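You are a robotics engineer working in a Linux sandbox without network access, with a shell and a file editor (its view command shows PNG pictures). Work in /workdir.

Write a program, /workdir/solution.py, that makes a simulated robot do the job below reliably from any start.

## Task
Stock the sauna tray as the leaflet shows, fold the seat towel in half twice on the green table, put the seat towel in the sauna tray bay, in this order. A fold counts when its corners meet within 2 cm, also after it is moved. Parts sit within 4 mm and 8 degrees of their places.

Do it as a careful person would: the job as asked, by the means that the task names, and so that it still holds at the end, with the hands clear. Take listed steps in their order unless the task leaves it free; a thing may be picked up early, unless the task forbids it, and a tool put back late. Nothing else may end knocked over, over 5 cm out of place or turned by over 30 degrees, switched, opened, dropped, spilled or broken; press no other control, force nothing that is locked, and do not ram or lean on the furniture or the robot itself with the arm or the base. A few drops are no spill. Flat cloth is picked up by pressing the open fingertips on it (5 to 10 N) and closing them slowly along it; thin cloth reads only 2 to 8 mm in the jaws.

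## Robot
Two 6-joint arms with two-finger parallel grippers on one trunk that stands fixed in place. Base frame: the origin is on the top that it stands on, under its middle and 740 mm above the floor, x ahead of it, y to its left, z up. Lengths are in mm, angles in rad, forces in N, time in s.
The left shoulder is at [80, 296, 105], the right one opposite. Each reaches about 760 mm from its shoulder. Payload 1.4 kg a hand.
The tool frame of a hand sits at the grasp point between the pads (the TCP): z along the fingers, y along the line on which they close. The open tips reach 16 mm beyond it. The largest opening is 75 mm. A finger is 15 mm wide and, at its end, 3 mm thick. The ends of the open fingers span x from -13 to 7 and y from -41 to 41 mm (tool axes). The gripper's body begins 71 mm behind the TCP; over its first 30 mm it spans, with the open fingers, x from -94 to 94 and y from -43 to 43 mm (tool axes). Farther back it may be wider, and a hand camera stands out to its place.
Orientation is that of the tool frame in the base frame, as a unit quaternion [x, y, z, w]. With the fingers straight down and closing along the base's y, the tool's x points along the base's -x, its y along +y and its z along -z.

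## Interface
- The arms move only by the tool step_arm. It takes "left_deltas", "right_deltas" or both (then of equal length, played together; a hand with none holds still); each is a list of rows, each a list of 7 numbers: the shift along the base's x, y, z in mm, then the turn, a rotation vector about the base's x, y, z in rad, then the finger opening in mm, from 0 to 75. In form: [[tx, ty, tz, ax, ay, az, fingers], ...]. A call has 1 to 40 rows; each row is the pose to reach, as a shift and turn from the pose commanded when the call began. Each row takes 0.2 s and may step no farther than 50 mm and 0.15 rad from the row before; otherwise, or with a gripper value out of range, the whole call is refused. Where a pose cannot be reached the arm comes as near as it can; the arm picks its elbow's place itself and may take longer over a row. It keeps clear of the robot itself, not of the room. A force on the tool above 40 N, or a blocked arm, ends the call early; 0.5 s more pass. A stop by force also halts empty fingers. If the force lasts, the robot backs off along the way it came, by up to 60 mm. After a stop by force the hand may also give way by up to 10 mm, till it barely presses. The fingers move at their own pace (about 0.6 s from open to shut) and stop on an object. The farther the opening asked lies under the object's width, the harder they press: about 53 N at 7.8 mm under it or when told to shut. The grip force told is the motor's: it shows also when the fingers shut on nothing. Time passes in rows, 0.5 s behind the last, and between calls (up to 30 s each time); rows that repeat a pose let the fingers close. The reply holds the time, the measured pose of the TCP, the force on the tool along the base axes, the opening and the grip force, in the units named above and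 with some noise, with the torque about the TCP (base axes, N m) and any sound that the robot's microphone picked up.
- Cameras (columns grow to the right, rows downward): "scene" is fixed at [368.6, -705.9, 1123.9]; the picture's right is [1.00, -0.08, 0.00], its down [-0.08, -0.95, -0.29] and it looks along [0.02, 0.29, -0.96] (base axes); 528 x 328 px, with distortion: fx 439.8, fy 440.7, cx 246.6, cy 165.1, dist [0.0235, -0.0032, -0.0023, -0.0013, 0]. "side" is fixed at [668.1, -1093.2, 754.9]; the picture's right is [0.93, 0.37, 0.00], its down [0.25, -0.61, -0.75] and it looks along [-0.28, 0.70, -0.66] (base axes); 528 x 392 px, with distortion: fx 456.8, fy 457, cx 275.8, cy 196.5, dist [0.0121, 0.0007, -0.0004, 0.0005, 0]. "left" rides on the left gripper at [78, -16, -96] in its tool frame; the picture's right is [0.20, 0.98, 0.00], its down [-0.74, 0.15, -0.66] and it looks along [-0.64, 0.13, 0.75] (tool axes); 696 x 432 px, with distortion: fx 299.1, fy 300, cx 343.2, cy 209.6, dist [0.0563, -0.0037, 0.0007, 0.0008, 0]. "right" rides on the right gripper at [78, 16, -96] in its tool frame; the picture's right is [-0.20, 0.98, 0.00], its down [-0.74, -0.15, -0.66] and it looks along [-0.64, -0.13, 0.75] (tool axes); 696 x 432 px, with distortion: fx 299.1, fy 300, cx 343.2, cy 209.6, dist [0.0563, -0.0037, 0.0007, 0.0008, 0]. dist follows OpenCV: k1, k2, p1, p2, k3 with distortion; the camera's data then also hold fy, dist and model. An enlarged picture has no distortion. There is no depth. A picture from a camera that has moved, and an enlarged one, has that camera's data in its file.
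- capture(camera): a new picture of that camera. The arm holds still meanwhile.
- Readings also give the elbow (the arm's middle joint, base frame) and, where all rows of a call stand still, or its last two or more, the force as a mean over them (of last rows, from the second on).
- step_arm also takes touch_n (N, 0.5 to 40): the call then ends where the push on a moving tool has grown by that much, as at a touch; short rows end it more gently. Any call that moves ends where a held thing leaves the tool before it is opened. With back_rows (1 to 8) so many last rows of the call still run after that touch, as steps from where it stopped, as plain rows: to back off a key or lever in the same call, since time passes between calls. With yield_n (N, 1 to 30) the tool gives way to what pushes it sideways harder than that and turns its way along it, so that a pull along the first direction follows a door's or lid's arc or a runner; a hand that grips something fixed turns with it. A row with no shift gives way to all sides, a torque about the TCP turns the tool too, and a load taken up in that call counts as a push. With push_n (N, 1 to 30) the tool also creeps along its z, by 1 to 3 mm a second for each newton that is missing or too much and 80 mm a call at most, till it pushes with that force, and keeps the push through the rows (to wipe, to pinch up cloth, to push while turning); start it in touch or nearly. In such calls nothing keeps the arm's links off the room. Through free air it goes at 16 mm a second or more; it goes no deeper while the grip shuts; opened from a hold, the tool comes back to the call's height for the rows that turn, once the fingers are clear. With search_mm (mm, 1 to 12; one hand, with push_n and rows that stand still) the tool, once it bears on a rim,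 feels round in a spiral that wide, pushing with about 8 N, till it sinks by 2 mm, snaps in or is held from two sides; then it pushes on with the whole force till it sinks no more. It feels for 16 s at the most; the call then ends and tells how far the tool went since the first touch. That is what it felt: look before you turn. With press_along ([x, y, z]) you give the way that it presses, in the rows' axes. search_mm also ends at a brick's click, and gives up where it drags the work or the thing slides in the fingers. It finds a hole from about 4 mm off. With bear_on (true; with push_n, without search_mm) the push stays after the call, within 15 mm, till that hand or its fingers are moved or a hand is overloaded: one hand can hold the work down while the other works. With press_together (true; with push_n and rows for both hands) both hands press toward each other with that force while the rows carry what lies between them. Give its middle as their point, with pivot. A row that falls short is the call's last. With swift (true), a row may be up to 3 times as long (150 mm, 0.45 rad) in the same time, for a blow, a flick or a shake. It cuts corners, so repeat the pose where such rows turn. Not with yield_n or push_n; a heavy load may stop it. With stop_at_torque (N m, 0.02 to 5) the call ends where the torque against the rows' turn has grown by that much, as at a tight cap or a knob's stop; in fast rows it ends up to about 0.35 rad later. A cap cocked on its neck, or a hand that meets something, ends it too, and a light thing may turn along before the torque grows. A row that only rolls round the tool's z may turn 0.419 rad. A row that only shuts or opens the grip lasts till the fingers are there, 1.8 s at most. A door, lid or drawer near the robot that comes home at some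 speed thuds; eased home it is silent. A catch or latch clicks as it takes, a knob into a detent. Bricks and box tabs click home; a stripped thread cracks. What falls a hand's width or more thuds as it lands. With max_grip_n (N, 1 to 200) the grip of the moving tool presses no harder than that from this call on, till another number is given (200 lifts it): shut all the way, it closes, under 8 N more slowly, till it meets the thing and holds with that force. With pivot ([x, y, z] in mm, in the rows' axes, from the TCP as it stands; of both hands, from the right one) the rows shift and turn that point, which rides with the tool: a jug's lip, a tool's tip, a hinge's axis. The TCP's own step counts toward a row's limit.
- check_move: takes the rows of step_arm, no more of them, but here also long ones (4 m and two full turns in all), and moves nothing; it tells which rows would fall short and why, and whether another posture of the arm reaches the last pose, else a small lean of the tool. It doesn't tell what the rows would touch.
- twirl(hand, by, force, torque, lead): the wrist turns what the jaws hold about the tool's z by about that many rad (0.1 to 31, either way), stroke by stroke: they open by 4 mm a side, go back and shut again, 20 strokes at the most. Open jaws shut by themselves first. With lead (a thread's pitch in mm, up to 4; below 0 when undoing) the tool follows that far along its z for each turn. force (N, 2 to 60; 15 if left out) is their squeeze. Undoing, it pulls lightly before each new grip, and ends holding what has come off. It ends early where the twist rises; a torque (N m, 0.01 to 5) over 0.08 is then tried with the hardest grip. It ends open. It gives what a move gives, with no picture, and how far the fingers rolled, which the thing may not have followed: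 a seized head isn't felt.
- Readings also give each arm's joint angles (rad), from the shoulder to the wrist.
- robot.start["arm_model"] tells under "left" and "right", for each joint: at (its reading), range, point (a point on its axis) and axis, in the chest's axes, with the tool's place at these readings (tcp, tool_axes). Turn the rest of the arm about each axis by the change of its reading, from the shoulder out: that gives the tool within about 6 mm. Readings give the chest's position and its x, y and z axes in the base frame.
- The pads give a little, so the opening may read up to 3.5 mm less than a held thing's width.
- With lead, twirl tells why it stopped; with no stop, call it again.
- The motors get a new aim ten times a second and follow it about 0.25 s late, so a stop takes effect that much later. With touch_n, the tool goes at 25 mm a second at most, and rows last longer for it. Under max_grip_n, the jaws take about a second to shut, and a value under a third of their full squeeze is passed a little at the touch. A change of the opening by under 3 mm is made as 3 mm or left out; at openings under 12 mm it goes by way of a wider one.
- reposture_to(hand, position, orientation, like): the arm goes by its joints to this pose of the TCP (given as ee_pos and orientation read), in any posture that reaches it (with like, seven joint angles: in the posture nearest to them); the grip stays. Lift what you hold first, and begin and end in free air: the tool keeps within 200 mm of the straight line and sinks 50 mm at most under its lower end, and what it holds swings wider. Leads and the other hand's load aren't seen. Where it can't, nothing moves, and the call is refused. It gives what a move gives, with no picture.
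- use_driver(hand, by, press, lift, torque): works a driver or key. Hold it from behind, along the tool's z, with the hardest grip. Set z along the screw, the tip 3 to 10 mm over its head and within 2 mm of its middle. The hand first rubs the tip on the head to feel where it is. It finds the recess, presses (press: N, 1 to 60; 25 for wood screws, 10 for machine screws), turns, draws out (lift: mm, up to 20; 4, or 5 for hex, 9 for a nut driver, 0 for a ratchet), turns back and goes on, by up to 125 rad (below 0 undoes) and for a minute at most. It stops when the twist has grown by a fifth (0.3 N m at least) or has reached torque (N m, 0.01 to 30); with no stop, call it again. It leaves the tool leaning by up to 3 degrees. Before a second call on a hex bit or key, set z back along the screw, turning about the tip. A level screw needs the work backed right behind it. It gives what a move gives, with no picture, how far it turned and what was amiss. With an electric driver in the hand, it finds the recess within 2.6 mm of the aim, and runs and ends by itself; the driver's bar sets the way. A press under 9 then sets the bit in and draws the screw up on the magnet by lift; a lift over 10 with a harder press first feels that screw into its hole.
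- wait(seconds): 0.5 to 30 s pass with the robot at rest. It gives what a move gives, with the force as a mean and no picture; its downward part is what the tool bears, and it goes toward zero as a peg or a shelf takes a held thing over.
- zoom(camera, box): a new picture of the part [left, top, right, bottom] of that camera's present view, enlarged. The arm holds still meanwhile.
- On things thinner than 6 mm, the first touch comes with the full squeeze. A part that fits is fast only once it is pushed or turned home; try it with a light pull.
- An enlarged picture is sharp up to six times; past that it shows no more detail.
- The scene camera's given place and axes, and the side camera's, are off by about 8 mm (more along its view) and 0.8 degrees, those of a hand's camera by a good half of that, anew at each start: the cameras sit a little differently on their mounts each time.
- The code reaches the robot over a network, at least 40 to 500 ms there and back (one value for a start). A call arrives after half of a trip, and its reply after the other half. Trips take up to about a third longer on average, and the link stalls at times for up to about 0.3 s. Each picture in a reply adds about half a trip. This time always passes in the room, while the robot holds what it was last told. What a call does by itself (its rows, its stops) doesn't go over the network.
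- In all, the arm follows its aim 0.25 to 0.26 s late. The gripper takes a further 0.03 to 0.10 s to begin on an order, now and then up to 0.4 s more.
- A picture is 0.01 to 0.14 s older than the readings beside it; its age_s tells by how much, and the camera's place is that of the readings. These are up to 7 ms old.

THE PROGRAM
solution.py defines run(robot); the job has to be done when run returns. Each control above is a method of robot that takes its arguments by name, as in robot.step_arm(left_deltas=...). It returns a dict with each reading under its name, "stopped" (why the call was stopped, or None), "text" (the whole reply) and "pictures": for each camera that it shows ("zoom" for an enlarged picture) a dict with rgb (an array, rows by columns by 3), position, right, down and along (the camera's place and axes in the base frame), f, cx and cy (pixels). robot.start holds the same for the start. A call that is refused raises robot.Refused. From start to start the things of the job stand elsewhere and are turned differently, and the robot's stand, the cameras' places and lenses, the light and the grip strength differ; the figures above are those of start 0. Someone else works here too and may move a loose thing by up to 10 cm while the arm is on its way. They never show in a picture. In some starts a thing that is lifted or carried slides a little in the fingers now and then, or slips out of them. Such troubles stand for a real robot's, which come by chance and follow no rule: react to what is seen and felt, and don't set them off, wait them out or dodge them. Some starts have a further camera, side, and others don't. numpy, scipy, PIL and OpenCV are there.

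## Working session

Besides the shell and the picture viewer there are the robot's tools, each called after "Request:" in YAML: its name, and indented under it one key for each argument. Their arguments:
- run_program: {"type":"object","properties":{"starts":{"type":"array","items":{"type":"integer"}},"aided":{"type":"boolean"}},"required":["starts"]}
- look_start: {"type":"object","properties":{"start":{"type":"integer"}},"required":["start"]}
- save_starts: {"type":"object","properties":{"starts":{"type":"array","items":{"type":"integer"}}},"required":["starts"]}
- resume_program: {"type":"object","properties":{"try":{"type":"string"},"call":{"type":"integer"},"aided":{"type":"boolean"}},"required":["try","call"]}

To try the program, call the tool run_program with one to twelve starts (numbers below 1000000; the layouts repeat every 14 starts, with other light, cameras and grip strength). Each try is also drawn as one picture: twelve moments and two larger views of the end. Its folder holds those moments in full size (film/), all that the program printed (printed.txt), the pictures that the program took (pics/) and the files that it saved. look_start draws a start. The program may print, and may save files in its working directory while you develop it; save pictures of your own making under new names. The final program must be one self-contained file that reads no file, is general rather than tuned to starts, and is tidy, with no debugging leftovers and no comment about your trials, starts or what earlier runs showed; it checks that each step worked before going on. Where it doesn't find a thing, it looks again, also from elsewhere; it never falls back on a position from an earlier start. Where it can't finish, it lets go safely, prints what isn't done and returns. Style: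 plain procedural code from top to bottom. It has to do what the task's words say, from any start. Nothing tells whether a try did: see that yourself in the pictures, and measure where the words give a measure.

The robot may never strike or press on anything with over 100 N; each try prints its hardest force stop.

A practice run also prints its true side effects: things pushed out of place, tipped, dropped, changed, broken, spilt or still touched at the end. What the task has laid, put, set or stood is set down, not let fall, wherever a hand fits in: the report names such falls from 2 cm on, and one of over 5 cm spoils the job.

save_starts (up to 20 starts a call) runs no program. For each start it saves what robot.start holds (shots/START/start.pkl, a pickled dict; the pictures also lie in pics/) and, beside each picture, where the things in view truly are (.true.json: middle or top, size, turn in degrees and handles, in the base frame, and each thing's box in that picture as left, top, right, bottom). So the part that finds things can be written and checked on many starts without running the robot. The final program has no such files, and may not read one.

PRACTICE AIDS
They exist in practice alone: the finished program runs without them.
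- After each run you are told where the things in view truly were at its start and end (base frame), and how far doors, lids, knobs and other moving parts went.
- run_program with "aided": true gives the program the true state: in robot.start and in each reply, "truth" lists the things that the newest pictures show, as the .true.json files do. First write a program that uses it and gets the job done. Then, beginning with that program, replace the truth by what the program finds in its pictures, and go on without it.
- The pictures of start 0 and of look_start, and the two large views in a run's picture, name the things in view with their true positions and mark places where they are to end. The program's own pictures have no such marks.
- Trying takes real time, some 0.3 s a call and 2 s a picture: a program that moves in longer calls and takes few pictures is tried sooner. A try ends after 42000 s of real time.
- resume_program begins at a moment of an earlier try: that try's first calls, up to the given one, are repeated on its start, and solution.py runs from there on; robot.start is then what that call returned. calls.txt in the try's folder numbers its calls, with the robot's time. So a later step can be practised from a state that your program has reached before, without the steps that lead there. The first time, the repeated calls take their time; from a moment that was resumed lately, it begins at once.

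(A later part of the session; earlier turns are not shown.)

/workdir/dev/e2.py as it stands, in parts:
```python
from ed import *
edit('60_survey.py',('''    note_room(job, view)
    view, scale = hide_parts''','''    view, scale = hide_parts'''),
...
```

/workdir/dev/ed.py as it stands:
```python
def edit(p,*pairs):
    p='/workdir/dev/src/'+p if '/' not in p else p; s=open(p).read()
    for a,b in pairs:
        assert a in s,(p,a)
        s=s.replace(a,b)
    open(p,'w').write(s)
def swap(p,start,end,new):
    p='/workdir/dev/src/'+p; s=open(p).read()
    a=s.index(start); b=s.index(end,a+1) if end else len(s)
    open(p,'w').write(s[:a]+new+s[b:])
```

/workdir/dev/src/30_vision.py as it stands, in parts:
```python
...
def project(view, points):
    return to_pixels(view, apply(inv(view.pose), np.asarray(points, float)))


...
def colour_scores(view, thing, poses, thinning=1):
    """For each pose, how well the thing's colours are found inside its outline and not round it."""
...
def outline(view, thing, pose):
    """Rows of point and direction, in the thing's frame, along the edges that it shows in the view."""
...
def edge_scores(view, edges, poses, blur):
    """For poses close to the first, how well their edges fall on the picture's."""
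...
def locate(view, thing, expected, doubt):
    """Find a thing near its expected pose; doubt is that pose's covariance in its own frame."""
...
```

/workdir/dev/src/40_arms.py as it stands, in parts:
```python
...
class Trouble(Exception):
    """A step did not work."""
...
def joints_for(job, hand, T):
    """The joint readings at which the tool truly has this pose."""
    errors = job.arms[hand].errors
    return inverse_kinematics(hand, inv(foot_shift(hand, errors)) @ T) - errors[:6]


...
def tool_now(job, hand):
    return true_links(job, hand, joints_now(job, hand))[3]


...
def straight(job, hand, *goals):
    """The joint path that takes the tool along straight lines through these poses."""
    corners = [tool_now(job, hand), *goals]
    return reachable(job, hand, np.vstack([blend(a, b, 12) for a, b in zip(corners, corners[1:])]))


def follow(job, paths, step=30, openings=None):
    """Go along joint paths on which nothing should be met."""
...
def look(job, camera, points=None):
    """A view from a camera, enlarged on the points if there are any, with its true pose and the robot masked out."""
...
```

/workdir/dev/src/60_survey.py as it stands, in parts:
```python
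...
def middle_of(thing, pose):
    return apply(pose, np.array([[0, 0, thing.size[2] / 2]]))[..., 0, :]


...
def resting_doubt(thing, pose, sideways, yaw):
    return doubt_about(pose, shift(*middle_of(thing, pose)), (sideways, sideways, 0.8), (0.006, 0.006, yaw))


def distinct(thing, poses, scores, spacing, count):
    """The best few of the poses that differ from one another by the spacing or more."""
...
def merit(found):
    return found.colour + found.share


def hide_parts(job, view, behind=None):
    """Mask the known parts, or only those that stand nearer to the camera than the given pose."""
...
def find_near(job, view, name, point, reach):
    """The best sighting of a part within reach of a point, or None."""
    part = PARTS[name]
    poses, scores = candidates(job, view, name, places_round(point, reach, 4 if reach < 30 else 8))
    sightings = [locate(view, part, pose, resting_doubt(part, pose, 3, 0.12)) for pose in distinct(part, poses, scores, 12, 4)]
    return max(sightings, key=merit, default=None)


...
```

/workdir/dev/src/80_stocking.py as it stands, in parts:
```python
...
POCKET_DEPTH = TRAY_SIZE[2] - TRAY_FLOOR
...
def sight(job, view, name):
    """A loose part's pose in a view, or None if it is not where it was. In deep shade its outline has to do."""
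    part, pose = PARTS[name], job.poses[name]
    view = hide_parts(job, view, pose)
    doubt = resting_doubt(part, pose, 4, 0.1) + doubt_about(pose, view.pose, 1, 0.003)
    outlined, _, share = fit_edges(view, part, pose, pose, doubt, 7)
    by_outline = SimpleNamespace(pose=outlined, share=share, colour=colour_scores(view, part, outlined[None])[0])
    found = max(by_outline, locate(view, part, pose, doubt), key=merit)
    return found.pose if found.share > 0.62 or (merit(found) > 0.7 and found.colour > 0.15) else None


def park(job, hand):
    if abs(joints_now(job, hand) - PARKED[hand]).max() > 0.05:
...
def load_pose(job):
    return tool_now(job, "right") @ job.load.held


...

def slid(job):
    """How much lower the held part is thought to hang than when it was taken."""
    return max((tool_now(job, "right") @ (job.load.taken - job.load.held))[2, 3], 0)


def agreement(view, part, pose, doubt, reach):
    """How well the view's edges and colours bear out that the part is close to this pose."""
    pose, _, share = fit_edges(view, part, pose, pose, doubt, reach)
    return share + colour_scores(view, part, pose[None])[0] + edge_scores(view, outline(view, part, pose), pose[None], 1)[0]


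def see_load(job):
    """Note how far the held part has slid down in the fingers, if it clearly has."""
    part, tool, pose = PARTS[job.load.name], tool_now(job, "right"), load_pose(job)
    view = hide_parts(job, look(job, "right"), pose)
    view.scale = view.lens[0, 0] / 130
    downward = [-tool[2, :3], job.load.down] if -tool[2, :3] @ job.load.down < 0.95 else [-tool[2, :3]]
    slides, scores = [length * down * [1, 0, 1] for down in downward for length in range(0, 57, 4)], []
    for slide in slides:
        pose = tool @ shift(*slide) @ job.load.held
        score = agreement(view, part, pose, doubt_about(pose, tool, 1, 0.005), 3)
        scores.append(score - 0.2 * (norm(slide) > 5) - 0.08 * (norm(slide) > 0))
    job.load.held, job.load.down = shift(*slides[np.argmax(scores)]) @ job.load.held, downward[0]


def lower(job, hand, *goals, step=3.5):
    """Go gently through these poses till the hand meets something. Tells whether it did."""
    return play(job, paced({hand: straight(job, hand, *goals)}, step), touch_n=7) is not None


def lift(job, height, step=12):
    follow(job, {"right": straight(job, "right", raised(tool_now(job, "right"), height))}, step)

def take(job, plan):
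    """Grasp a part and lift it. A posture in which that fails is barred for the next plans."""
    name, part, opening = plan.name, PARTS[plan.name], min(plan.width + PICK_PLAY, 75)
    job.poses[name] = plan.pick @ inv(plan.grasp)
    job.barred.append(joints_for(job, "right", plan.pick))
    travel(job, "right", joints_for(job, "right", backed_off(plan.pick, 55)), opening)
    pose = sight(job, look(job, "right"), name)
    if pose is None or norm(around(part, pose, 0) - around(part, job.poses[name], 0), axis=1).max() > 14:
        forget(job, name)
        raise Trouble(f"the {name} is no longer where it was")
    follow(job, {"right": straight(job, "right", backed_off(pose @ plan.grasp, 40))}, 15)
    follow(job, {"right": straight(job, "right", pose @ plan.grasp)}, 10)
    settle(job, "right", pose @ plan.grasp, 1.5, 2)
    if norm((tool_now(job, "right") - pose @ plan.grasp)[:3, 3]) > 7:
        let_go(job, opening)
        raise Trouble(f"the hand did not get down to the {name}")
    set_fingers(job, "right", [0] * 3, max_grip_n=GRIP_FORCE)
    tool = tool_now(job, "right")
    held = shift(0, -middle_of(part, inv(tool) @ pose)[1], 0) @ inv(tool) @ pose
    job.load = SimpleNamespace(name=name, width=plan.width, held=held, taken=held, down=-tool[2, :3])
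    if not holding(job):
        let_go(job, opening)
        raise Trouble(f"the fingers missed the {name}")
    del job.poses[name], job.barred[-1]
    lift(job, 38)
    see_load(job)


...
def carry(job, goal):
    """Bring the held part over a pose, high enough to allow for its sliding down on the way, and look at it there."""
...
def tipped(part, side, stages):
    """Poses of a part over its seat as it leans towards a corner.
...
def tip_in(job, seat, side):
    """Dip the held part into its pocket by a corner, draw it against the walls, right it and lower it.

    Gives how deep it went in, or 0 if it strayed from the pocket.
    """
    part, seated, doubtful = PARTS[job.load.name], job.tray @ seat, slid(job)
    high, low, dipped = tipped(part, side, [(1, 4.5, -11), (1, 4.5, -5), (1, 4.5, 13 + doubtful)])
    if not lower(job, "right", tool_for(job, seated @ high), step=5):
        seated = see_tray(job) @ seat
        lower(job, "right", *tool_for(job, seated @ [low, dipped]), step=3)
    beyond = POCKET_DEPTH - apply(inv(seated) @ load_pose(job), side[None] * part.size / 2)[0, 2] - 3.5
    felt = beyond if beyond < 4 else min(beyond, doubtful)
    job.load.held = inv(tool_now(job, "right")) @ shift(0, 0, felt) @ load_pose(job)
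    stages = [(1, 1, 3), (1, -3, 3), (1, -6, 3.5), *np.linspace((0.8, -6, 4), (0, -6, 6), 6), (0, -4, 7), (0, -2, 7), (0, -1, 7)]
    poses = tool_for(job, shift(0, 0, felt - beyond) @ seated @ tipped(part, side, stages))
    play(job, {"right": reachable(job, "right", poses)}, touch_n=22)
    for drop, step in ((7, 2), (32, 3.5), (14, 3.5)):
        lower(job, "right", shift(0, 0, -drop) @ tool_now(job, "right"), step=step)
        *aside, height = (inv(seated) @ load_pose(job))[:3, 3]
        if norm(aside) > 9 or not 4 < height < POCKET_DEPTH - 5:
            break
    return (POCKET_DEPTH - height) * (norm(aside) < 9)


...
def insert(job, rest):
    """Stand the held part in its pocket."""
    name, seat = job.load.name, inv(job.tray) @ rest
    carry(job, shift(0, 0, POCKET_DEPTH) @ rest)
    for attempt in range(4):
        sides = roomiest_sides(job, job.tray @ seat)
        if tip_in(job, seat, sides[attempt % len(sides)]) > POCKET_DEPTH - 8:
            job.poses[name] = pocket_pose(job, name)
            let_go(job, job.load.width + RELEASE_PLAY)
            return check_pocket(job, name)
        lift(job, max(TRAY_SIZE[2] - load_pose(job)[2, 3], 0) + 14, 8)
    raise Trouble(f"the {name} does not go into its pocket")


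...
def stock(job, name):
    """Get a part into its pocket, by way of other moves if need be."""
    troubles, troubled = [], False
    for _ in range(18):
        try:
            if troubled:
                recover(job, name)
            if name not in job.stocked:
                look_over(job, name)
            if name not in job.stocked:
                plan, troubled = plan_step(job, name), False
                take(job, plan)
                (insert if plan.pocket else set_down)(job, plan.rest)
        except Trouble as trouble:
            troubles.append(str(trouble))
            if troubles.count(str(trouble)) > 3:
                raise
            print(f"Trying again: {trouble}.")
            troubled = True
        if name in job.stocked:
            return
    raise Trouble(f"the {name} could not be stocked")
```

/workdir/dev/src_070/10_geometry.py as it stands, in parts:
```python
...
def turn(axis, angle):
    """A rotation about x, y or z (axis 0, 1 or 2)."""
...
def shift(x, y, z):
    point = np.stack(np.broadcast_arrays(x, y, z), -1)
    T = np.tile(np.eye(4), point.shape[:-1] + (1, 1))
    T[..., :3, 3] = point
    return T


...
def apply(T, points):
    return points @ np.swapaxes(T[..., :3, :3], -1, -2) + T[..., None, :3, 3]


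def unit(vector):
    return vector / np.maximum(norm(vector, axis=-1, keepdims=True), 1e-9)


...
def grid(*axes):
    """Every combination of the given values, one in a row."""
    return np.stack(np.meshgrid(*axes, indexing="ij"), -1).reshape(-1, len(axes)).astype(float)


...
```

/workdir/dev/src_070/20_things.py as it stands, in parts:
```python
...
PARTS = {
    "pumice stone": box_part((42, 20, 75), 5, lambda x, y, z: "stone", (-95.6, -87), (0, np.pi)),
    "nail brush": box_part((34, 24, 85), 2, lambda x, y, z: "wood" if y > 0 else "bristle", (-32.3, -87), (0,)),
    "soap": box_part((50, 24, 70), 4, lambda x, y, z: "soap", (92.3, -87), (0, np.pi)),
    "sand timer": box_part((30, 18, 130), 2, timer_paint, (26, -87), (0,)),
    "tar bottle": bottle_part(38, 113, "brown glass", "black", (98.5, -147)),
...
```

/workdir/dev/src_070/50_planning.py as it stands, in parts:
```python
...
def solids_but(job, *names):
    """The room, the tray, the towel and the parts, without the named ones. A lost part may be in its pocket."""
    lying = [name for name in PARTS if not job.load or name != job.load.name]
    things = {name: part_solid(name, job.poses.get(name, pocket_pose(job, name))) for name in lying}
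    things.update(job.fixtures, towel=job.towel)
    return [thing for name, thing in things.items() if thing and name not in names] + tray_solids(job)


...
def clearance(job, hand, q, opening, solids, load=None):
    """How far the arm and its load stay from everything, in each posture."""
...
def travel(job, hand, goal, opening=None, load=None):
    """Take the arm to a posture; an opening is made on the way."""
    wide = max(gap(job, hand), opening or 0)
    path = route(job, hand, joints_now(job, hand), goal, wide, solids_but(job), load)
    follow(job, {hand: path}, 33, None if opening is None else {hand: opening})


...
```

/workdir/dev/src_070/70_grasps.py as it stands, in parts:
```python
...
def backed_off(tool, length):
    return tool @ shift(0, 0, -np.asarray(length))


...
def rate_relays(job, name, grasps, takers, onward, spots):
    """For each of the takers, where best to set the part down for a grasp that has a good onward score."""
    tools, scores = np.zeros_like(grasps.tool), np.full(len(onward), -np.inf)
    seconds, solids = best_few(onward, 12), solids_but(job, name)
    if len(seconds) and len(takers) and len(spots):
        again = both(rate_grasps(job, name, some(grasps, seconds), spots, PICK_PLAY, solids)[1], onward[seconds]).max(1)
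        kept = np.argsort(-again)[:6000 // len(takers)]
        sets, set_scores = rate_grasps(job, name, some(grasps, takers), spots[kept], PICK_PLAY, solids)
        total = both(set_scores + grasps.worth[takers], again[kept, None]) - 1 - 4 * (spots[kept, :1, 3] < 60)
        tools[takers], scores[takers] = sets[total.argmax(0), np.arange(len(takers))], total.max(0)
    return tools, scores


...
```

View /workdir/tmp/m.png

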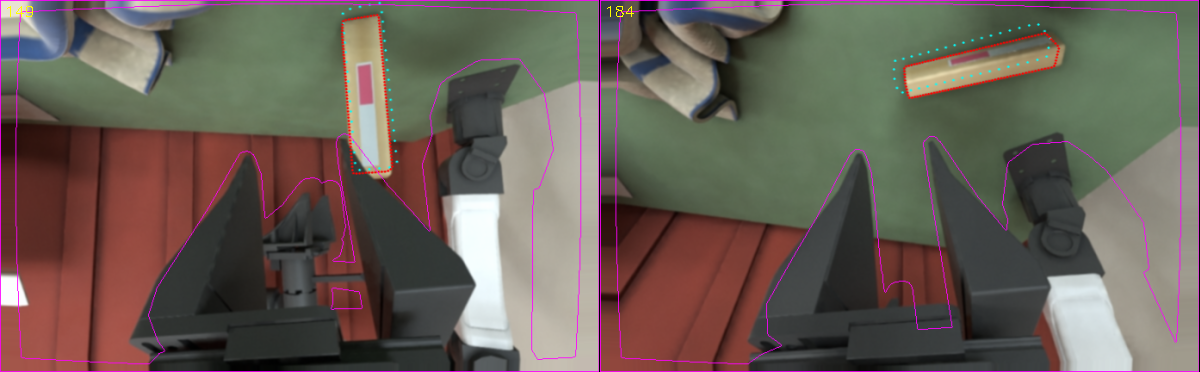

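```bash
cd /workdir/dev && cat ed.py && python - <<'EOF'
from ed import *
swap('80_stocking.py','def slid(job):','def agreement(','''def slid(job):
    """How far the held part is thought to have slid in the fingers."""
    return norm(middle_of(PARTS[job.load.name], job.load.held) - middle_of(PARTS[job.load.name], job.load.taken))


''')
swap('80_stocking.py','def see_load(job):','def lower(','''def see_load(job):
    """Note how far the held part has slid down and turned in the fingers, if its ends and colours clearly show that."""
    part, tool, pose = PARTS[job.load.name], tool_now(job, "right"), load_pose(job)
    view = hide_parts(job, look(job, "right"), pose)
    view.scale = view.lens[0, 0] / 130
    x, z, angle = grid(np.r_[0:5, -4:0], np.r_[0:5, -4:0], [0, -0.03, 0.03]).T
    moves = [shift(x, 0, z) @ turn(1, angle)]
    length, angle = grid(np.arange(7, 57, 1.5), np.arange(-0.35, 0.36, 0.025)).T
    for down in [-tool[2, :3], job.load.down][:1 + (-tool[2, :3] @ job.load.down < 0.95)]:
        moves.append(shift(*np.outer(unit(down * [1, 0, 1]), length)) @ turn(1, angle))
    poses, edges = tool @ np.vstack(moves) @ job.load.held, outline(view, part, pose)
    ends = edges[abs(edges[:, 3:] @ job.load.held[1, :3]) > 0.6]
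    far = project(view, apply(pose, ends[:, :3]))[:, 1] < project(view, middle_of(part, pose)[None])[0, 1]
    scores = colour_scores(view, part, poses, 2) + sum(edge_scores(view, end, poses, 1.5) for end in (ends[far], ends[~far]) if len(end))
    if scores.max() > scores[:len(x)].max() + 0.15:
        job.load.held = inv(tool) @ poses[scores.argmax()]
    job.load.down = -tool[2, :3]


''')
edit('80_stocking.py',
('''    part, seated, doubtful = PARTS[job.load.name], job.tray @ seat, slid(job)
    high, low, dipped = tipped(part, side, [(1, 4.5, -11), (1, 4.5, -5), (1, 4.5, 13 + doubtful)])
''','''    part, seated = PARTS[job.load.name], job.tray @ seat
    high, low, dipped = tipped(part, side, [(1, 4.5, -11), (1, 4.5, -5), (1, 4.5, 13)])
'''),
('''    felt = beyond if beyond < 4 else min(beyond, doubtful)
''','''    felt = beyond * (beyond < 4)
'''),
('''    carry(job, shift(0, 0, POCKET_DEPTH) @ rest)
    for attempt in range(4):
        sides''','''    if not slid(job):
        carry(job, shift(0, 0, POCKET_DEPTH) @ rest)
    for attempt in range(4):
        if slid(job) > 6:
            raise Trouble(f"the {name} has slid in the fingers")
        sides'''),
('''def take(job, plan):''','''def stand_off(job, plan, opening):
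    """How far back from its grasp, and how wide open, the hand can arrive without coming close to the part."""
    lengths, openings = np.arange(55, 116, 10), np.minimum(opening + np.array([0, 10, 20]), 75)
    path = joints_for(job, "right", backed_off(plan.pick, lengths))
    rooms = np.array([clearance(job, "right", path, wide, solids_but(job)) for wide in openings])
    rooms = np.minimum(rooms, 3 * np.minimum.accumulate(rooms, 1))
    i, j = np.unravel_index((np.minimum(rooms, 20) - 0.05 * lengths - 0.1 * openings[:, None]).argmax(), rooms.shape)
    return path[j], openings[i]


def take(job, plan):'''),
('''    travel(job, "right", joints_for(job, "right", backed_off(plan.pick, 55)), opening)
''','''    travel(job, "right", *stand_off(job, plan, opening))
'''),
('''    follow(job, {"right": straight(job, "right", backed_off(pose @ plan.grasp, 40))}, 15)
    follow(job, {"right": straight(job, "right", pose @ plan.grasp)}, 10)
''','''    away = norm((tool_now(job, "right") - plan.pick)[:3, 3])
    follow(job, {"right": straight(job, "right", *backed_off(pose @ plan.grasp, [away - 6, 45]))}, 12)
    follow(job, {"right": straight(job, "right", pose @ plan.grasp)}, 10, {"right": opening})
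'''),
('''    found = max(by_outline, locate(view, part, pose, doubt), key=merit)
    return''','''    found = max(by_outline, locate(view, part, pose, doubt), key=merit)
    other = found.share < 0.55 and find_near(job, view, name, middle_of(part, pose), 40)
    if other and other.share > 0.55 and merit(other) > max(merit(found) + 0.2, 1.1):
        return other.pose
    return'''),
('''    """A loose part's pose in a view, or None if it is not where it was. In deep shade its outline has to do."""''',
'''    """A loose part's pose in a view, or None if it is not near where it was. In deep shade its outline has to do."""'''),
('for _ in range(18):\n        try:','for _ in range(40):\n        try:'),
('troubles.count(str(trouble)) > 3:','troubles.count(str(trouble)) > (9 if "in the fingers" in str(trouble) else 4):'),
)
edit('60_survey.py',
('''    """The best sighting of a part within reach of a point, or None."""''','''    """The best sighting of a part, in any of its stances, within reach of a point, or None."""'''),
('''    sightings = [locate(view, part, pose, resting_doubt(part, pose, 3, 0.12)) for pose in distinct(part, poses, scores, 12, 4)]
    return max(sightings, key=merit, default=None)
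''','''    sightings, stance = [], np.round(poses[:, 2, :3]) @ [1, 2, 3]
    for each in set(stance[scores > scores.max(initial=0) - 0.25]):
        for pose in distinct(part, poses[stance == each], scores[stance == each], 12, 3):
            sightings.append(locate(view, part, pose, resting_doubt(part, pose, 3, 0.12)))
    return max(sightings, key=merit, default=None)
'''))
edit('70_grasps.py',(' - 1 - 4 * (spots[kept, :1, 3] < 60)',' - 1 - 4 * (spots[kept, :1, 3] < 60) - np.clip(spots[kept, 1:2, 3] / 40 + 4, 0, 5)'))
EOF
cd /workdir; cat dev/src/90_cloth.py
```

```text
def edit(p,*pairs):
    p='/workdir/dev/src/'+p if '/' not in p else p; s=open(p).read()
    for a,b in pairs:
        assert a in s,(p,a)
        s=s.replace(a,b)
    open(p,'w').write(s)
def swap(p,start,end,new):
    p='/workdir/dev/src/'+p; s=open(p).read()
    a=s.index(start); b=s.index(end,a+1) if end else len(s)
    open(p,'w').write(s[:a]+new+s[b:])


# ---------------------------------------------------------------- seeing the towel

TOWEL_SIDES, TOWEL_THICKNESS = np.array([335.0, 390.0]), 5.0


def towel_outline(job, views, layers=1):
    """The outline that all the views allow the towel, anticlockwise: rows 2 mm apart of x, y, z and if it is a true edge."""
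    origin, size, maps = np.array([-150, -750]), (950, 1150), []
    for view in views:
        mask, blind = towel_mask(job, view)
        masks = 255 * np.dstack([mask | blind, blind, cv2.dilate(blind, np.ones((9, 9)), borderValue=1)])
        for height in (0.3, layers + 0.3):
            plane = view.lens @ (inv(view.pose) @ shift(*origin, height * TOWEL_THICKNESS))[:3, [0, 1, 3]]
            maps.append(cv2.warpPerspective(masks, plane, size, flags=cv2.WARP_INVERSE_MAP | cv2.INTER_LINEAR, borderValue=(255,) * 3) > 127)
    possible, blind, doubtful = np.moveaxis(np.all(maps, 0), 2, 0)
    outlines = cv2.findContours(np.uint8(patches(possible & ~blind, 3) > 0), cv2.RETR_EXTERNAL, cv2.CHAIN_APPROX_NONE)[0]
    cells = max(outlines, key=cv2.contourArea, default=np.zeros((0, 1, 2)))[::-1, 0]
    if len(cells) < 80:
        raise Trouble("the towel is not to be seen")
    rows = np.c_[cv2.blur(np.float32(cells), (1, 3)) + origin, np.full(len(cells), layers * TOWEL_THICKNESS), ~doubtful[cells[:, 1], cells[:, 0]]]
    along = np.r_[0, np.cumsum(norm(np.diff(rows[:, :2], axis=0), axis=1))]
    return np.stack([np.interp(np.arange(0, along[-1], 2), along, column) for column in rows.T], 1)


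def corner_at(edge, index):
    """The corner near a point of the outline: its place, its two edges' directions, and how far each runs straight."""
    lines, runs = [], []
    for way in (-1, 1):
        rows = edge[(index + way * np.arange(6, 110)) % len(edge)]
        dx, dy, x, y = cv2.fitLine(np.float32(rows[:20, :2]), cv2.DIST_HUBER, 0, 0.01, 0.01)[:, 0]
        start, direction = np.array([x, y, rows[0, 2]]), np.array([dx, dy, 0]) * np.sign((rows[19] - rows[0])[:2] @ [dx, dy])
        off = norm(np.cross(rows[:, :3] - start, direction), axis=1)
        lines.append((start, direction))
        runs.append(12 + 2 * np.cumprod((off < 3 + 0.2 * np.arange(len(rows))) & (rows[:, 3] > 0.5)).sum())
    (a, along_a), (b, along_b) = lines
    point = a + along_a * np.linalg.lstsq(np.c_[along_a, -along_b], b - a, rcond=None)[0][0]
    inward = unit(np.cross([0, 0, 1], edge[(index + 14) % len(edge), :3] - edge[index - 14, :3]))
    square = abs(along_a @ along_b) < 0.35 and norm(point - edge[index, :3]) < 12 and min(runs) > 35
    return SimpleNamespace(point=point if square else edge[index, :3], index=index, square=square, runs=np.array(runs),
                           layers=round(point[2] / TOWEL_THICKNESS), edges=np.array([along_a, along_b]),
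                           inward=unit(along_a + along_b) if square else inward,
                           merit=square - 2 * abs(along_a @ along_b) + min(*runs, 80) / 80)


def farthest(edge, direction):
    """The corner that sticks out most in a direction."""
    return corner_at(edge, np.where(edge[:, 3] > 0.5, edge[:, :3] @ direction, -np.inf).argmax())


def tips_of(edge):
    """The corners of the outline, the most like a corner of the towel's own first."""
    back, ahead = unit(edge[:, :3] - np.roll(edge, 12, 0)[:, :3]), unit(np.roll(edge, -12, 0)[:, :3] - edge[:, :3])
    bend = np.arctan2(np.cross(back, ahead)[:, 2], (back * ahead).sum(1)) * (edge[:, 3] > 0.5)
    peaks = np.flatnonzero((bend > 0.7) & (bend == np.max([np.roll(bend, k) for k in range(-15, 16)], 0)))
    return sorted((corner_at(edge, index) for index in peaks), key=lambda tip: -tip.merit)


# ---------------------------------------------------------------- handling cloth

TIP_LENGTH = 16.0
PRESS = {"push_n": 7, "press_along": [0, 0, -1]}
YAW_PLAY = np.array([0, 0.15, -0.15, 0.3, -0.3])
# The least opening that the shut fingers read with so many sheets of the towel between them.
LEAST_GAP = {1: 1.0, 2: 3.0, 4: 8.3}


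def within_reach(job, hand, poses, leans=np.arange(0, 1.8, 0.02)):
    """Joint readings for the poses, each tipped outward as far as it takes to reach it."""
    places = poses[..., None, :3, 3]
    outward = shift(*np.moveaxis(places, -1, 0)) @ turn(2, heading(places - arm_foot(hand)))
    q = joints_for(job, hand, outward @ turn(1, -leans) @ inv(outward) @ poses[..., None, :, :])
    first = np.minimum(joint_room(q, 4), 0.08).argmax(-1)
    return np.take_along_axis(q, first[..., None, None], -2)[..., 0, :]


def both_hands(stops):
    """Stops that are given for the left hand, with their mirror image for the right."""
    return {hand: np.array(stops, float) * [1, -side, 1, -side, 1] for hand, side in SIDE.items()}


def overlook(job, hand, points):
    """Take a hand's camera to where it sees as many of the points as it can, from as steeply above as it can."""
    near = np.clip(0.7 * norm(np.ptp(points, axis=0)), 220, 380)
    postures = viewpoints(job, hand, points.mean(0), near, near + 240, points)
    score = outlook(true_links(job, hand, postures)[3] @ mount(job, hand), points) - 0.03 * abs(postures - joints_now(job, hand)).sum(1)
    travel(job, hand, postures[(score + job.rng.uniform(0, 0.05, len(score))).argmax()], 14)


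def roomiest(job, xs, ys, yaws, stops):
    """Of these frames on the table, one near the middle in which the hands have room at their stops: x, y, z, heading, tilt."""
    places, room = grid(xs, ys, yaws), 15
    frames = shift(places[:, 0], places[:, 1], 0) @ turn(2, places[:, 2])
    for hand in SIDE:
        for *point, yaw, tilt in stops[hand]:
            q = joints_for(job, hand, frames @ tool_at(point, yaw, tilt))
            room = np.minimum(room, own_clearance(job, hand, q, 30, solids_but(job))[0])
    return frames[(room - abs(places - places.mean(0)) @ [0.1, 0.1, 30]).argmax()]


def press_down(job, hand, pose, opening):
    """Bring the open fingers down to about this pose, till they press on what lies there."""
    follow(job, {hand: straight(job, hand, shift(0, 0, 32) @ pose, shift(0, 0, 14) @ pose)}, 10, {hand: opening})
    settle(job, hand, shift(0, 0, 14) @ pose, 1.5, 2)
    for rows in (8, 4, 4, 4):
        height = tool_now(job, hand)[2, 3]
        set_fingers(job, hand, [opening] * rows, **PRESS)
        if height - tool_now(job, hand)[2, 3] < 1.5:
            break


def feel_table(job, hand, places):
    """Touch the table at one of the places that the hand's camera shows to be bare, and correct the arm's height by that."""
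    overlook(job, hand, places)
    view = look(job, hand)
    note_room(job, view)
    bare = sample(cv2.blur(np.float32(likeness(view, "table") > 0.6) * (1 - view.hidden), (41, 41)), project(view, places)[:, None])[:, 0]
    poses = tool_at(places + [0, 0, TIP_LENGTH], heading(places - arm_foot(hand)), 0)
    above = joints_for(job, hand, shift(0, 0, 45) @ poses)
    best = (300 * bare + np.minimum(clearance(job, hand, above, 14, solids_but(job)), 40) - 0.1 * norm(places - places.mean(0), axis=1)).argmax()
    travel(job, hand, above[best])
    press_down(job, hand, poses[best], 14)
    job.arms[hand].errors[8] -= np.clip(tool_now(job, hand)[2, 3] - TIP_LENGTH, -9, 9)
    follow(job, {hand: straight(job, hand, shift(0, 0, 70) @ poses[best])})


def prepare_desk(job):
    """Look round the table in front of the robot, learn the left arm's errors, and choose where to work.

    The towel is spread on the desk, and folded on the bench; the x of both frames points away from the robot.
    """
    overlook(job, "right", places_round((300, 120), 150, 150))
    note_room(job, look(job, "right"))
    calibrate_left(job, np.array([330, -150, 0]))
    job.wall_foot = job.wall_foot[::4]
    feel_table(job, "left", places_round((200, 70), 120, 20))
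    job.towel = None
    place_frames(job)


def place_frames(job):
    job.desk = roomiest(job, np.arange(130, 171, 10), np.arange(-160, -79, 10), [0.1, 0.2, 0.3],
                        {"left": [(70, 150, 16, -2.5, 0), (310, 170, 40, -1.05, 0.3)],
                         "right": [(70, -150, 16, -1.4, 0), (310, -170, 40, 1.05, 0.3)]})
    job.bench = roomiest(job, np.arange(107, 148, 10), np.arange(-115, -44, 10), np.arange(-0.54, -0.33, 0.05),
                         {"left": [(10, 10, 27, -0.93, 0), (24, 180, 16, -2.45, 0), (315, 185, 37, -0.69, 0.55)],
                          "right": [(313, 22, 27, 0.17, 0), (24, 15, 16, 2.98, 0), (311, 10, 37, 0.16, 0.38)]})


def holds_cloth(job, hand, sheets=1):
    return LEAST_GAP[sheets] < gap(job, hand) < 35 and job.arms[hand].opening == 0


def glide(job, goals, step=22):
    """Move along straight lines through each hand's poses, if there is room."""
    paths, bodies = {}, {hand: np.vstack(body_now(job, hand))[None] for hand in SIDE}
    for hand, poses in goals.items():
        corners = [tool_now(job, hand), *poses]
        paths[hand] = within_reach(job, hand, np.vstack([blend(a, b, 8) for a, b in zip(corners, corners[1:])]))
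        room, bodies[hand] = own_clearance(job, hand, paths[hand], gap(job, hand), solids_but(job))
        room = np.minimum(room, (bodies[hand][..., 2] - bodies[hand][..., 3]).min(-1))
        if room.min() < min(room[0], 0) - 3:
            raise Trouble(f"no room for the {hand} arm to move the towel")
    between = apart(bodies["left"], bodies["right"])
    if between.min() < -ARM_GAP:
        raise Trouble("the arms would meet")
    follow(job, paths, step)


def draw(job, goals, step=22):
    """Glide with the cloth in the fingers."""
    glide(job, goals, step)
    if not all(holds_cloth(job, hand, job.arms[hand].sheets) for hand in goals):
        raise Trouble("the towel slipped out of the fingers")


def sweep(job, ways, step=22):
    """Take the cloth through each hand's stops: x, y, z, heading and tilt in the desk's frame."""
    draw(job, {hand: job.desk @ tool_at(stops[:, :3], *stops[:, 3:].T) for hand, stops in ways.items()}, step)


def plan_pinches(job, hand, tip, yaws, depth, further=0):
    """Ways to pinch the cloth so deep inside a tip of its outline, the best first; the first headings are liked best.

    The inner fingertip pins the cloth. The outer one runs along the table and scoops the edge up against it,
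    for which the hand leans more as the fingers close. The pin may lie further along the closing line.
    """
    pressed = 2.7 * tip.layers
    openings = np.r_[np.linspace(min(depth + further + 20, 75), 13 + tip.layers, 7 + 2 * tip.layers), 2.5 * tip.layers][:, None]
    sway = np.minimum(pressed / openings, 0.16 * tip.layers)
    rank, tilt = grid(np.arange(len(yaws)), np.arange(0, 0.81, 0.1)).T
    pins = tool_at((tip.point + depth * tip.inward) * [1, 1, 0], np.take(yaws, rank.astype(int)), tilt)
    side = np.sign(pins[:, :3, 1] @ tip.inward)
    poses = shift(0, 0, pressed + 7 * np.sin(tilt)) @ pins @ shift(0, side * further, 0) @ turn(0, -side * sway)
    poses = poses @ shift(0, -side * openings / 2, -TIP_LENGTH)
    q = joints_for(job, hand, shift(0, 0, [[8], [45], [8]]) @ poses[[0, 0, -1]])
    room = np.min([clearance(job, hand, postures, opening, solids_but(job))
                   for postures, opening in zip(q, [openings[0, 0], 75, openings[-1, 0]])], 0)
    score = np.where(room > 0, np.minimum(room, 6) - 8 * tilt - 0.7 * rank, -np.inf)
    if not np.isfinite(score.max()):
        raise Trouble(f"the {hand} hand has no room to pinch the towel")
    order = best_few(score, len(score))
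    return [SimpleNamespace(hand=hand, tip=tip, yaw=yaws[int(rank[i])], poses=poses[:, i], openings=openings[:, 0], score=score[i])
            for i in order[np.sort(np.unique(rank[order], return_index=True)[1])]]


def across(direction):
    """Headings at which the fingers close about along a direction, the truest first."""
    return heading(direction) + grid([0, -0.35, 0.35, -0.7, 0.7], [-np.pi / 2, np.pi / 2]).sum(1)


def pinch(job, plan):
    """Press the open fingertips on the cloth and close them along it.

    The plan gains the grip: the pose in which the shut fingers stand on the cloth as it lay.
    """
    hand, start = plan.hand, plan.poses[0]
    press_down(job, hand, start, plan.openings[0])
    plan.grip = shift(*(tool_now(job, hand) - start)[:2, 3], 0) @ plan.poses[-1]
    play(job, {hand: reachable(job, hand, plan.poses[:-1] @ inv(start) @ tool_now(job, hand))}, {hand: plan.openings[:-1]}, **PRESS)
    play(job, {hand: reachable(job, hand, plan.poses[[-1] * 3] @ inv(plan.poses[-2]) @ tool_now(job, hand))}, {hand: 0}, max_grip_n=200)
    if job.reading[hand + "_grasp_force"] < 32:
        for force in (40, 200):
            set_fingers(job, hand, [0], max_grip_n=force)


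def let_down(job, inwards):
    """Open the fingers outward, clear of the lower layers, so that the corners fall flat; then lift the hands off."""
    openings, poses = np.linspace(14, 44, 4), {}
    for hand, inward in inwards.items():
        tool = tool_now(job, hand)
        way = -np.sign(inward @ tool[:3, 1]) * tool[:3, 1]
        poses[hand] = shift(*np.outer(way * [1, 1, -1] + [0, 0, 0.15], (openings - 4) / 2)) @ tool
    play(job, {hand: within_reach(job, hand, path) for hand, path in poses.items()}, dict.fromkeys(inwards, openings))
    glide(job, {hand: [shift(0, 0, 20) @ path[-1] @ shift(0, 0, -50)] for hand, path in poses.items()}, 14)


def release(job, hand):
    """Lower any cloth in the fingers to the table, open them and lift them off."""
    tool = tool_now(job, hand)
    if holds_cloth(job, hand) and tool[2, 3] > 45:
        with suppress(Trouble):
            glide(job, {hand: [tool_at([*tool[:2, 3], 32 + ground(job, tool[:3, 3])], heading(tool[:3, 1]) - np.pi / 2, 0)]}, 14)
    if job.arms[hand].opening < 20:
        set_fingers(job, hand, [20, 30, 40])
    if tool_now(job, hand)[2, 3] < 80:
        follow(job, {hand: within_reach(job, hand, shift(0, 0, np.arange(0, 76, 15)) @ tool_now(job, hand))}, 15)


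def towel_outlines(job, layers=1):
    """Outlines of the towel by the scene camera, then with one hand's camera added after the other, then by these alone."""
    for hand in SIDE:
        park(job, hand)
    views = [view_towel(job)]
    for hand in ("right", "left"):
        edge = towel_outline(job, views, layers)
        yield edge
        overlook(job, hand, edge[::20, :3] + 20 * unit(edge[::20, :3] - edge[:, :3].mean(0)))
        views.append(look(job, hand))
        note_room(job, views[-1])
        park(job, hand)
    yield towel_outline(job, views, layers)
    yield towel_outline(job, views[1:], layers)


def nearby_tip(job, hand, tip, layers):
    """A tip of the towel as the camera of a hand that stands close to it sees it."""
    edge = towel_outline(job, [look(job, hand)], layers)
    away = norm(edge[:, :3] - tip.point, axis=1)
    closer = corner_at(edge, np.where((edge[:, 3] > 0.5) & (away < 55), edge[:, :3] @ tip.inward + 0.25 * away, np.inf).argmin())
    if away[closer.index] > 45:
        raise Trouble("the towel is no longer where it was")
    return closer if closer.square or not tip.square or edge[away < 25, 3].all() else tip


def closer_look(job, hand, tip, yaw):
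    """Take a hand, from above, to where it could pinch a tip of the towel. Gives the tip as its camera sees it from there."""
    if not holds_cloth(job, OTHER[hand]):
        park(job, OTHER[hand])
    way = within_reach(job, hand, shift(0, 0, [45, 60, 75, 90, 105]) @ plan_pinches(job, hand, tip, yaw + YAW_PLAY, 33)[0].poses[0])
    room = clearance(job, hand, way, 75, solids_but(job))
    way = way[:np.cumprod(room > min(room[0], 15) - 1).sum()]
    travel(job, hand, way[-1], 75)
    follow(job, {hand: np.vstack([joints_now(job, hand), way[::-1]])})
    return nearby_tip(job, hand, tip, tip.layers)


def take_tip(job, hand, tip, yaw, sheets=1):
    """Pinch the towel by a tip of its outline, till so many sheets are felt in the fingers. Gives the plan that worked."""
    for depth in np.array([26, 33, 40]) + 5 * tip.layers:
        tip = closer_look(job, hand, tip, yaw)
        plan = plan_pinches(job, hand, tip, yaw + YAW_PLAY, depth, 21 * (sheets > 1))[0]
        pinch(job, plan)
        if holds_cloth(job, hand, sheets):
            job.arms[hand].sheets = sheets
            return plan
        release(job, hand)
    raise Trouble("the fingers missed the towel")
```

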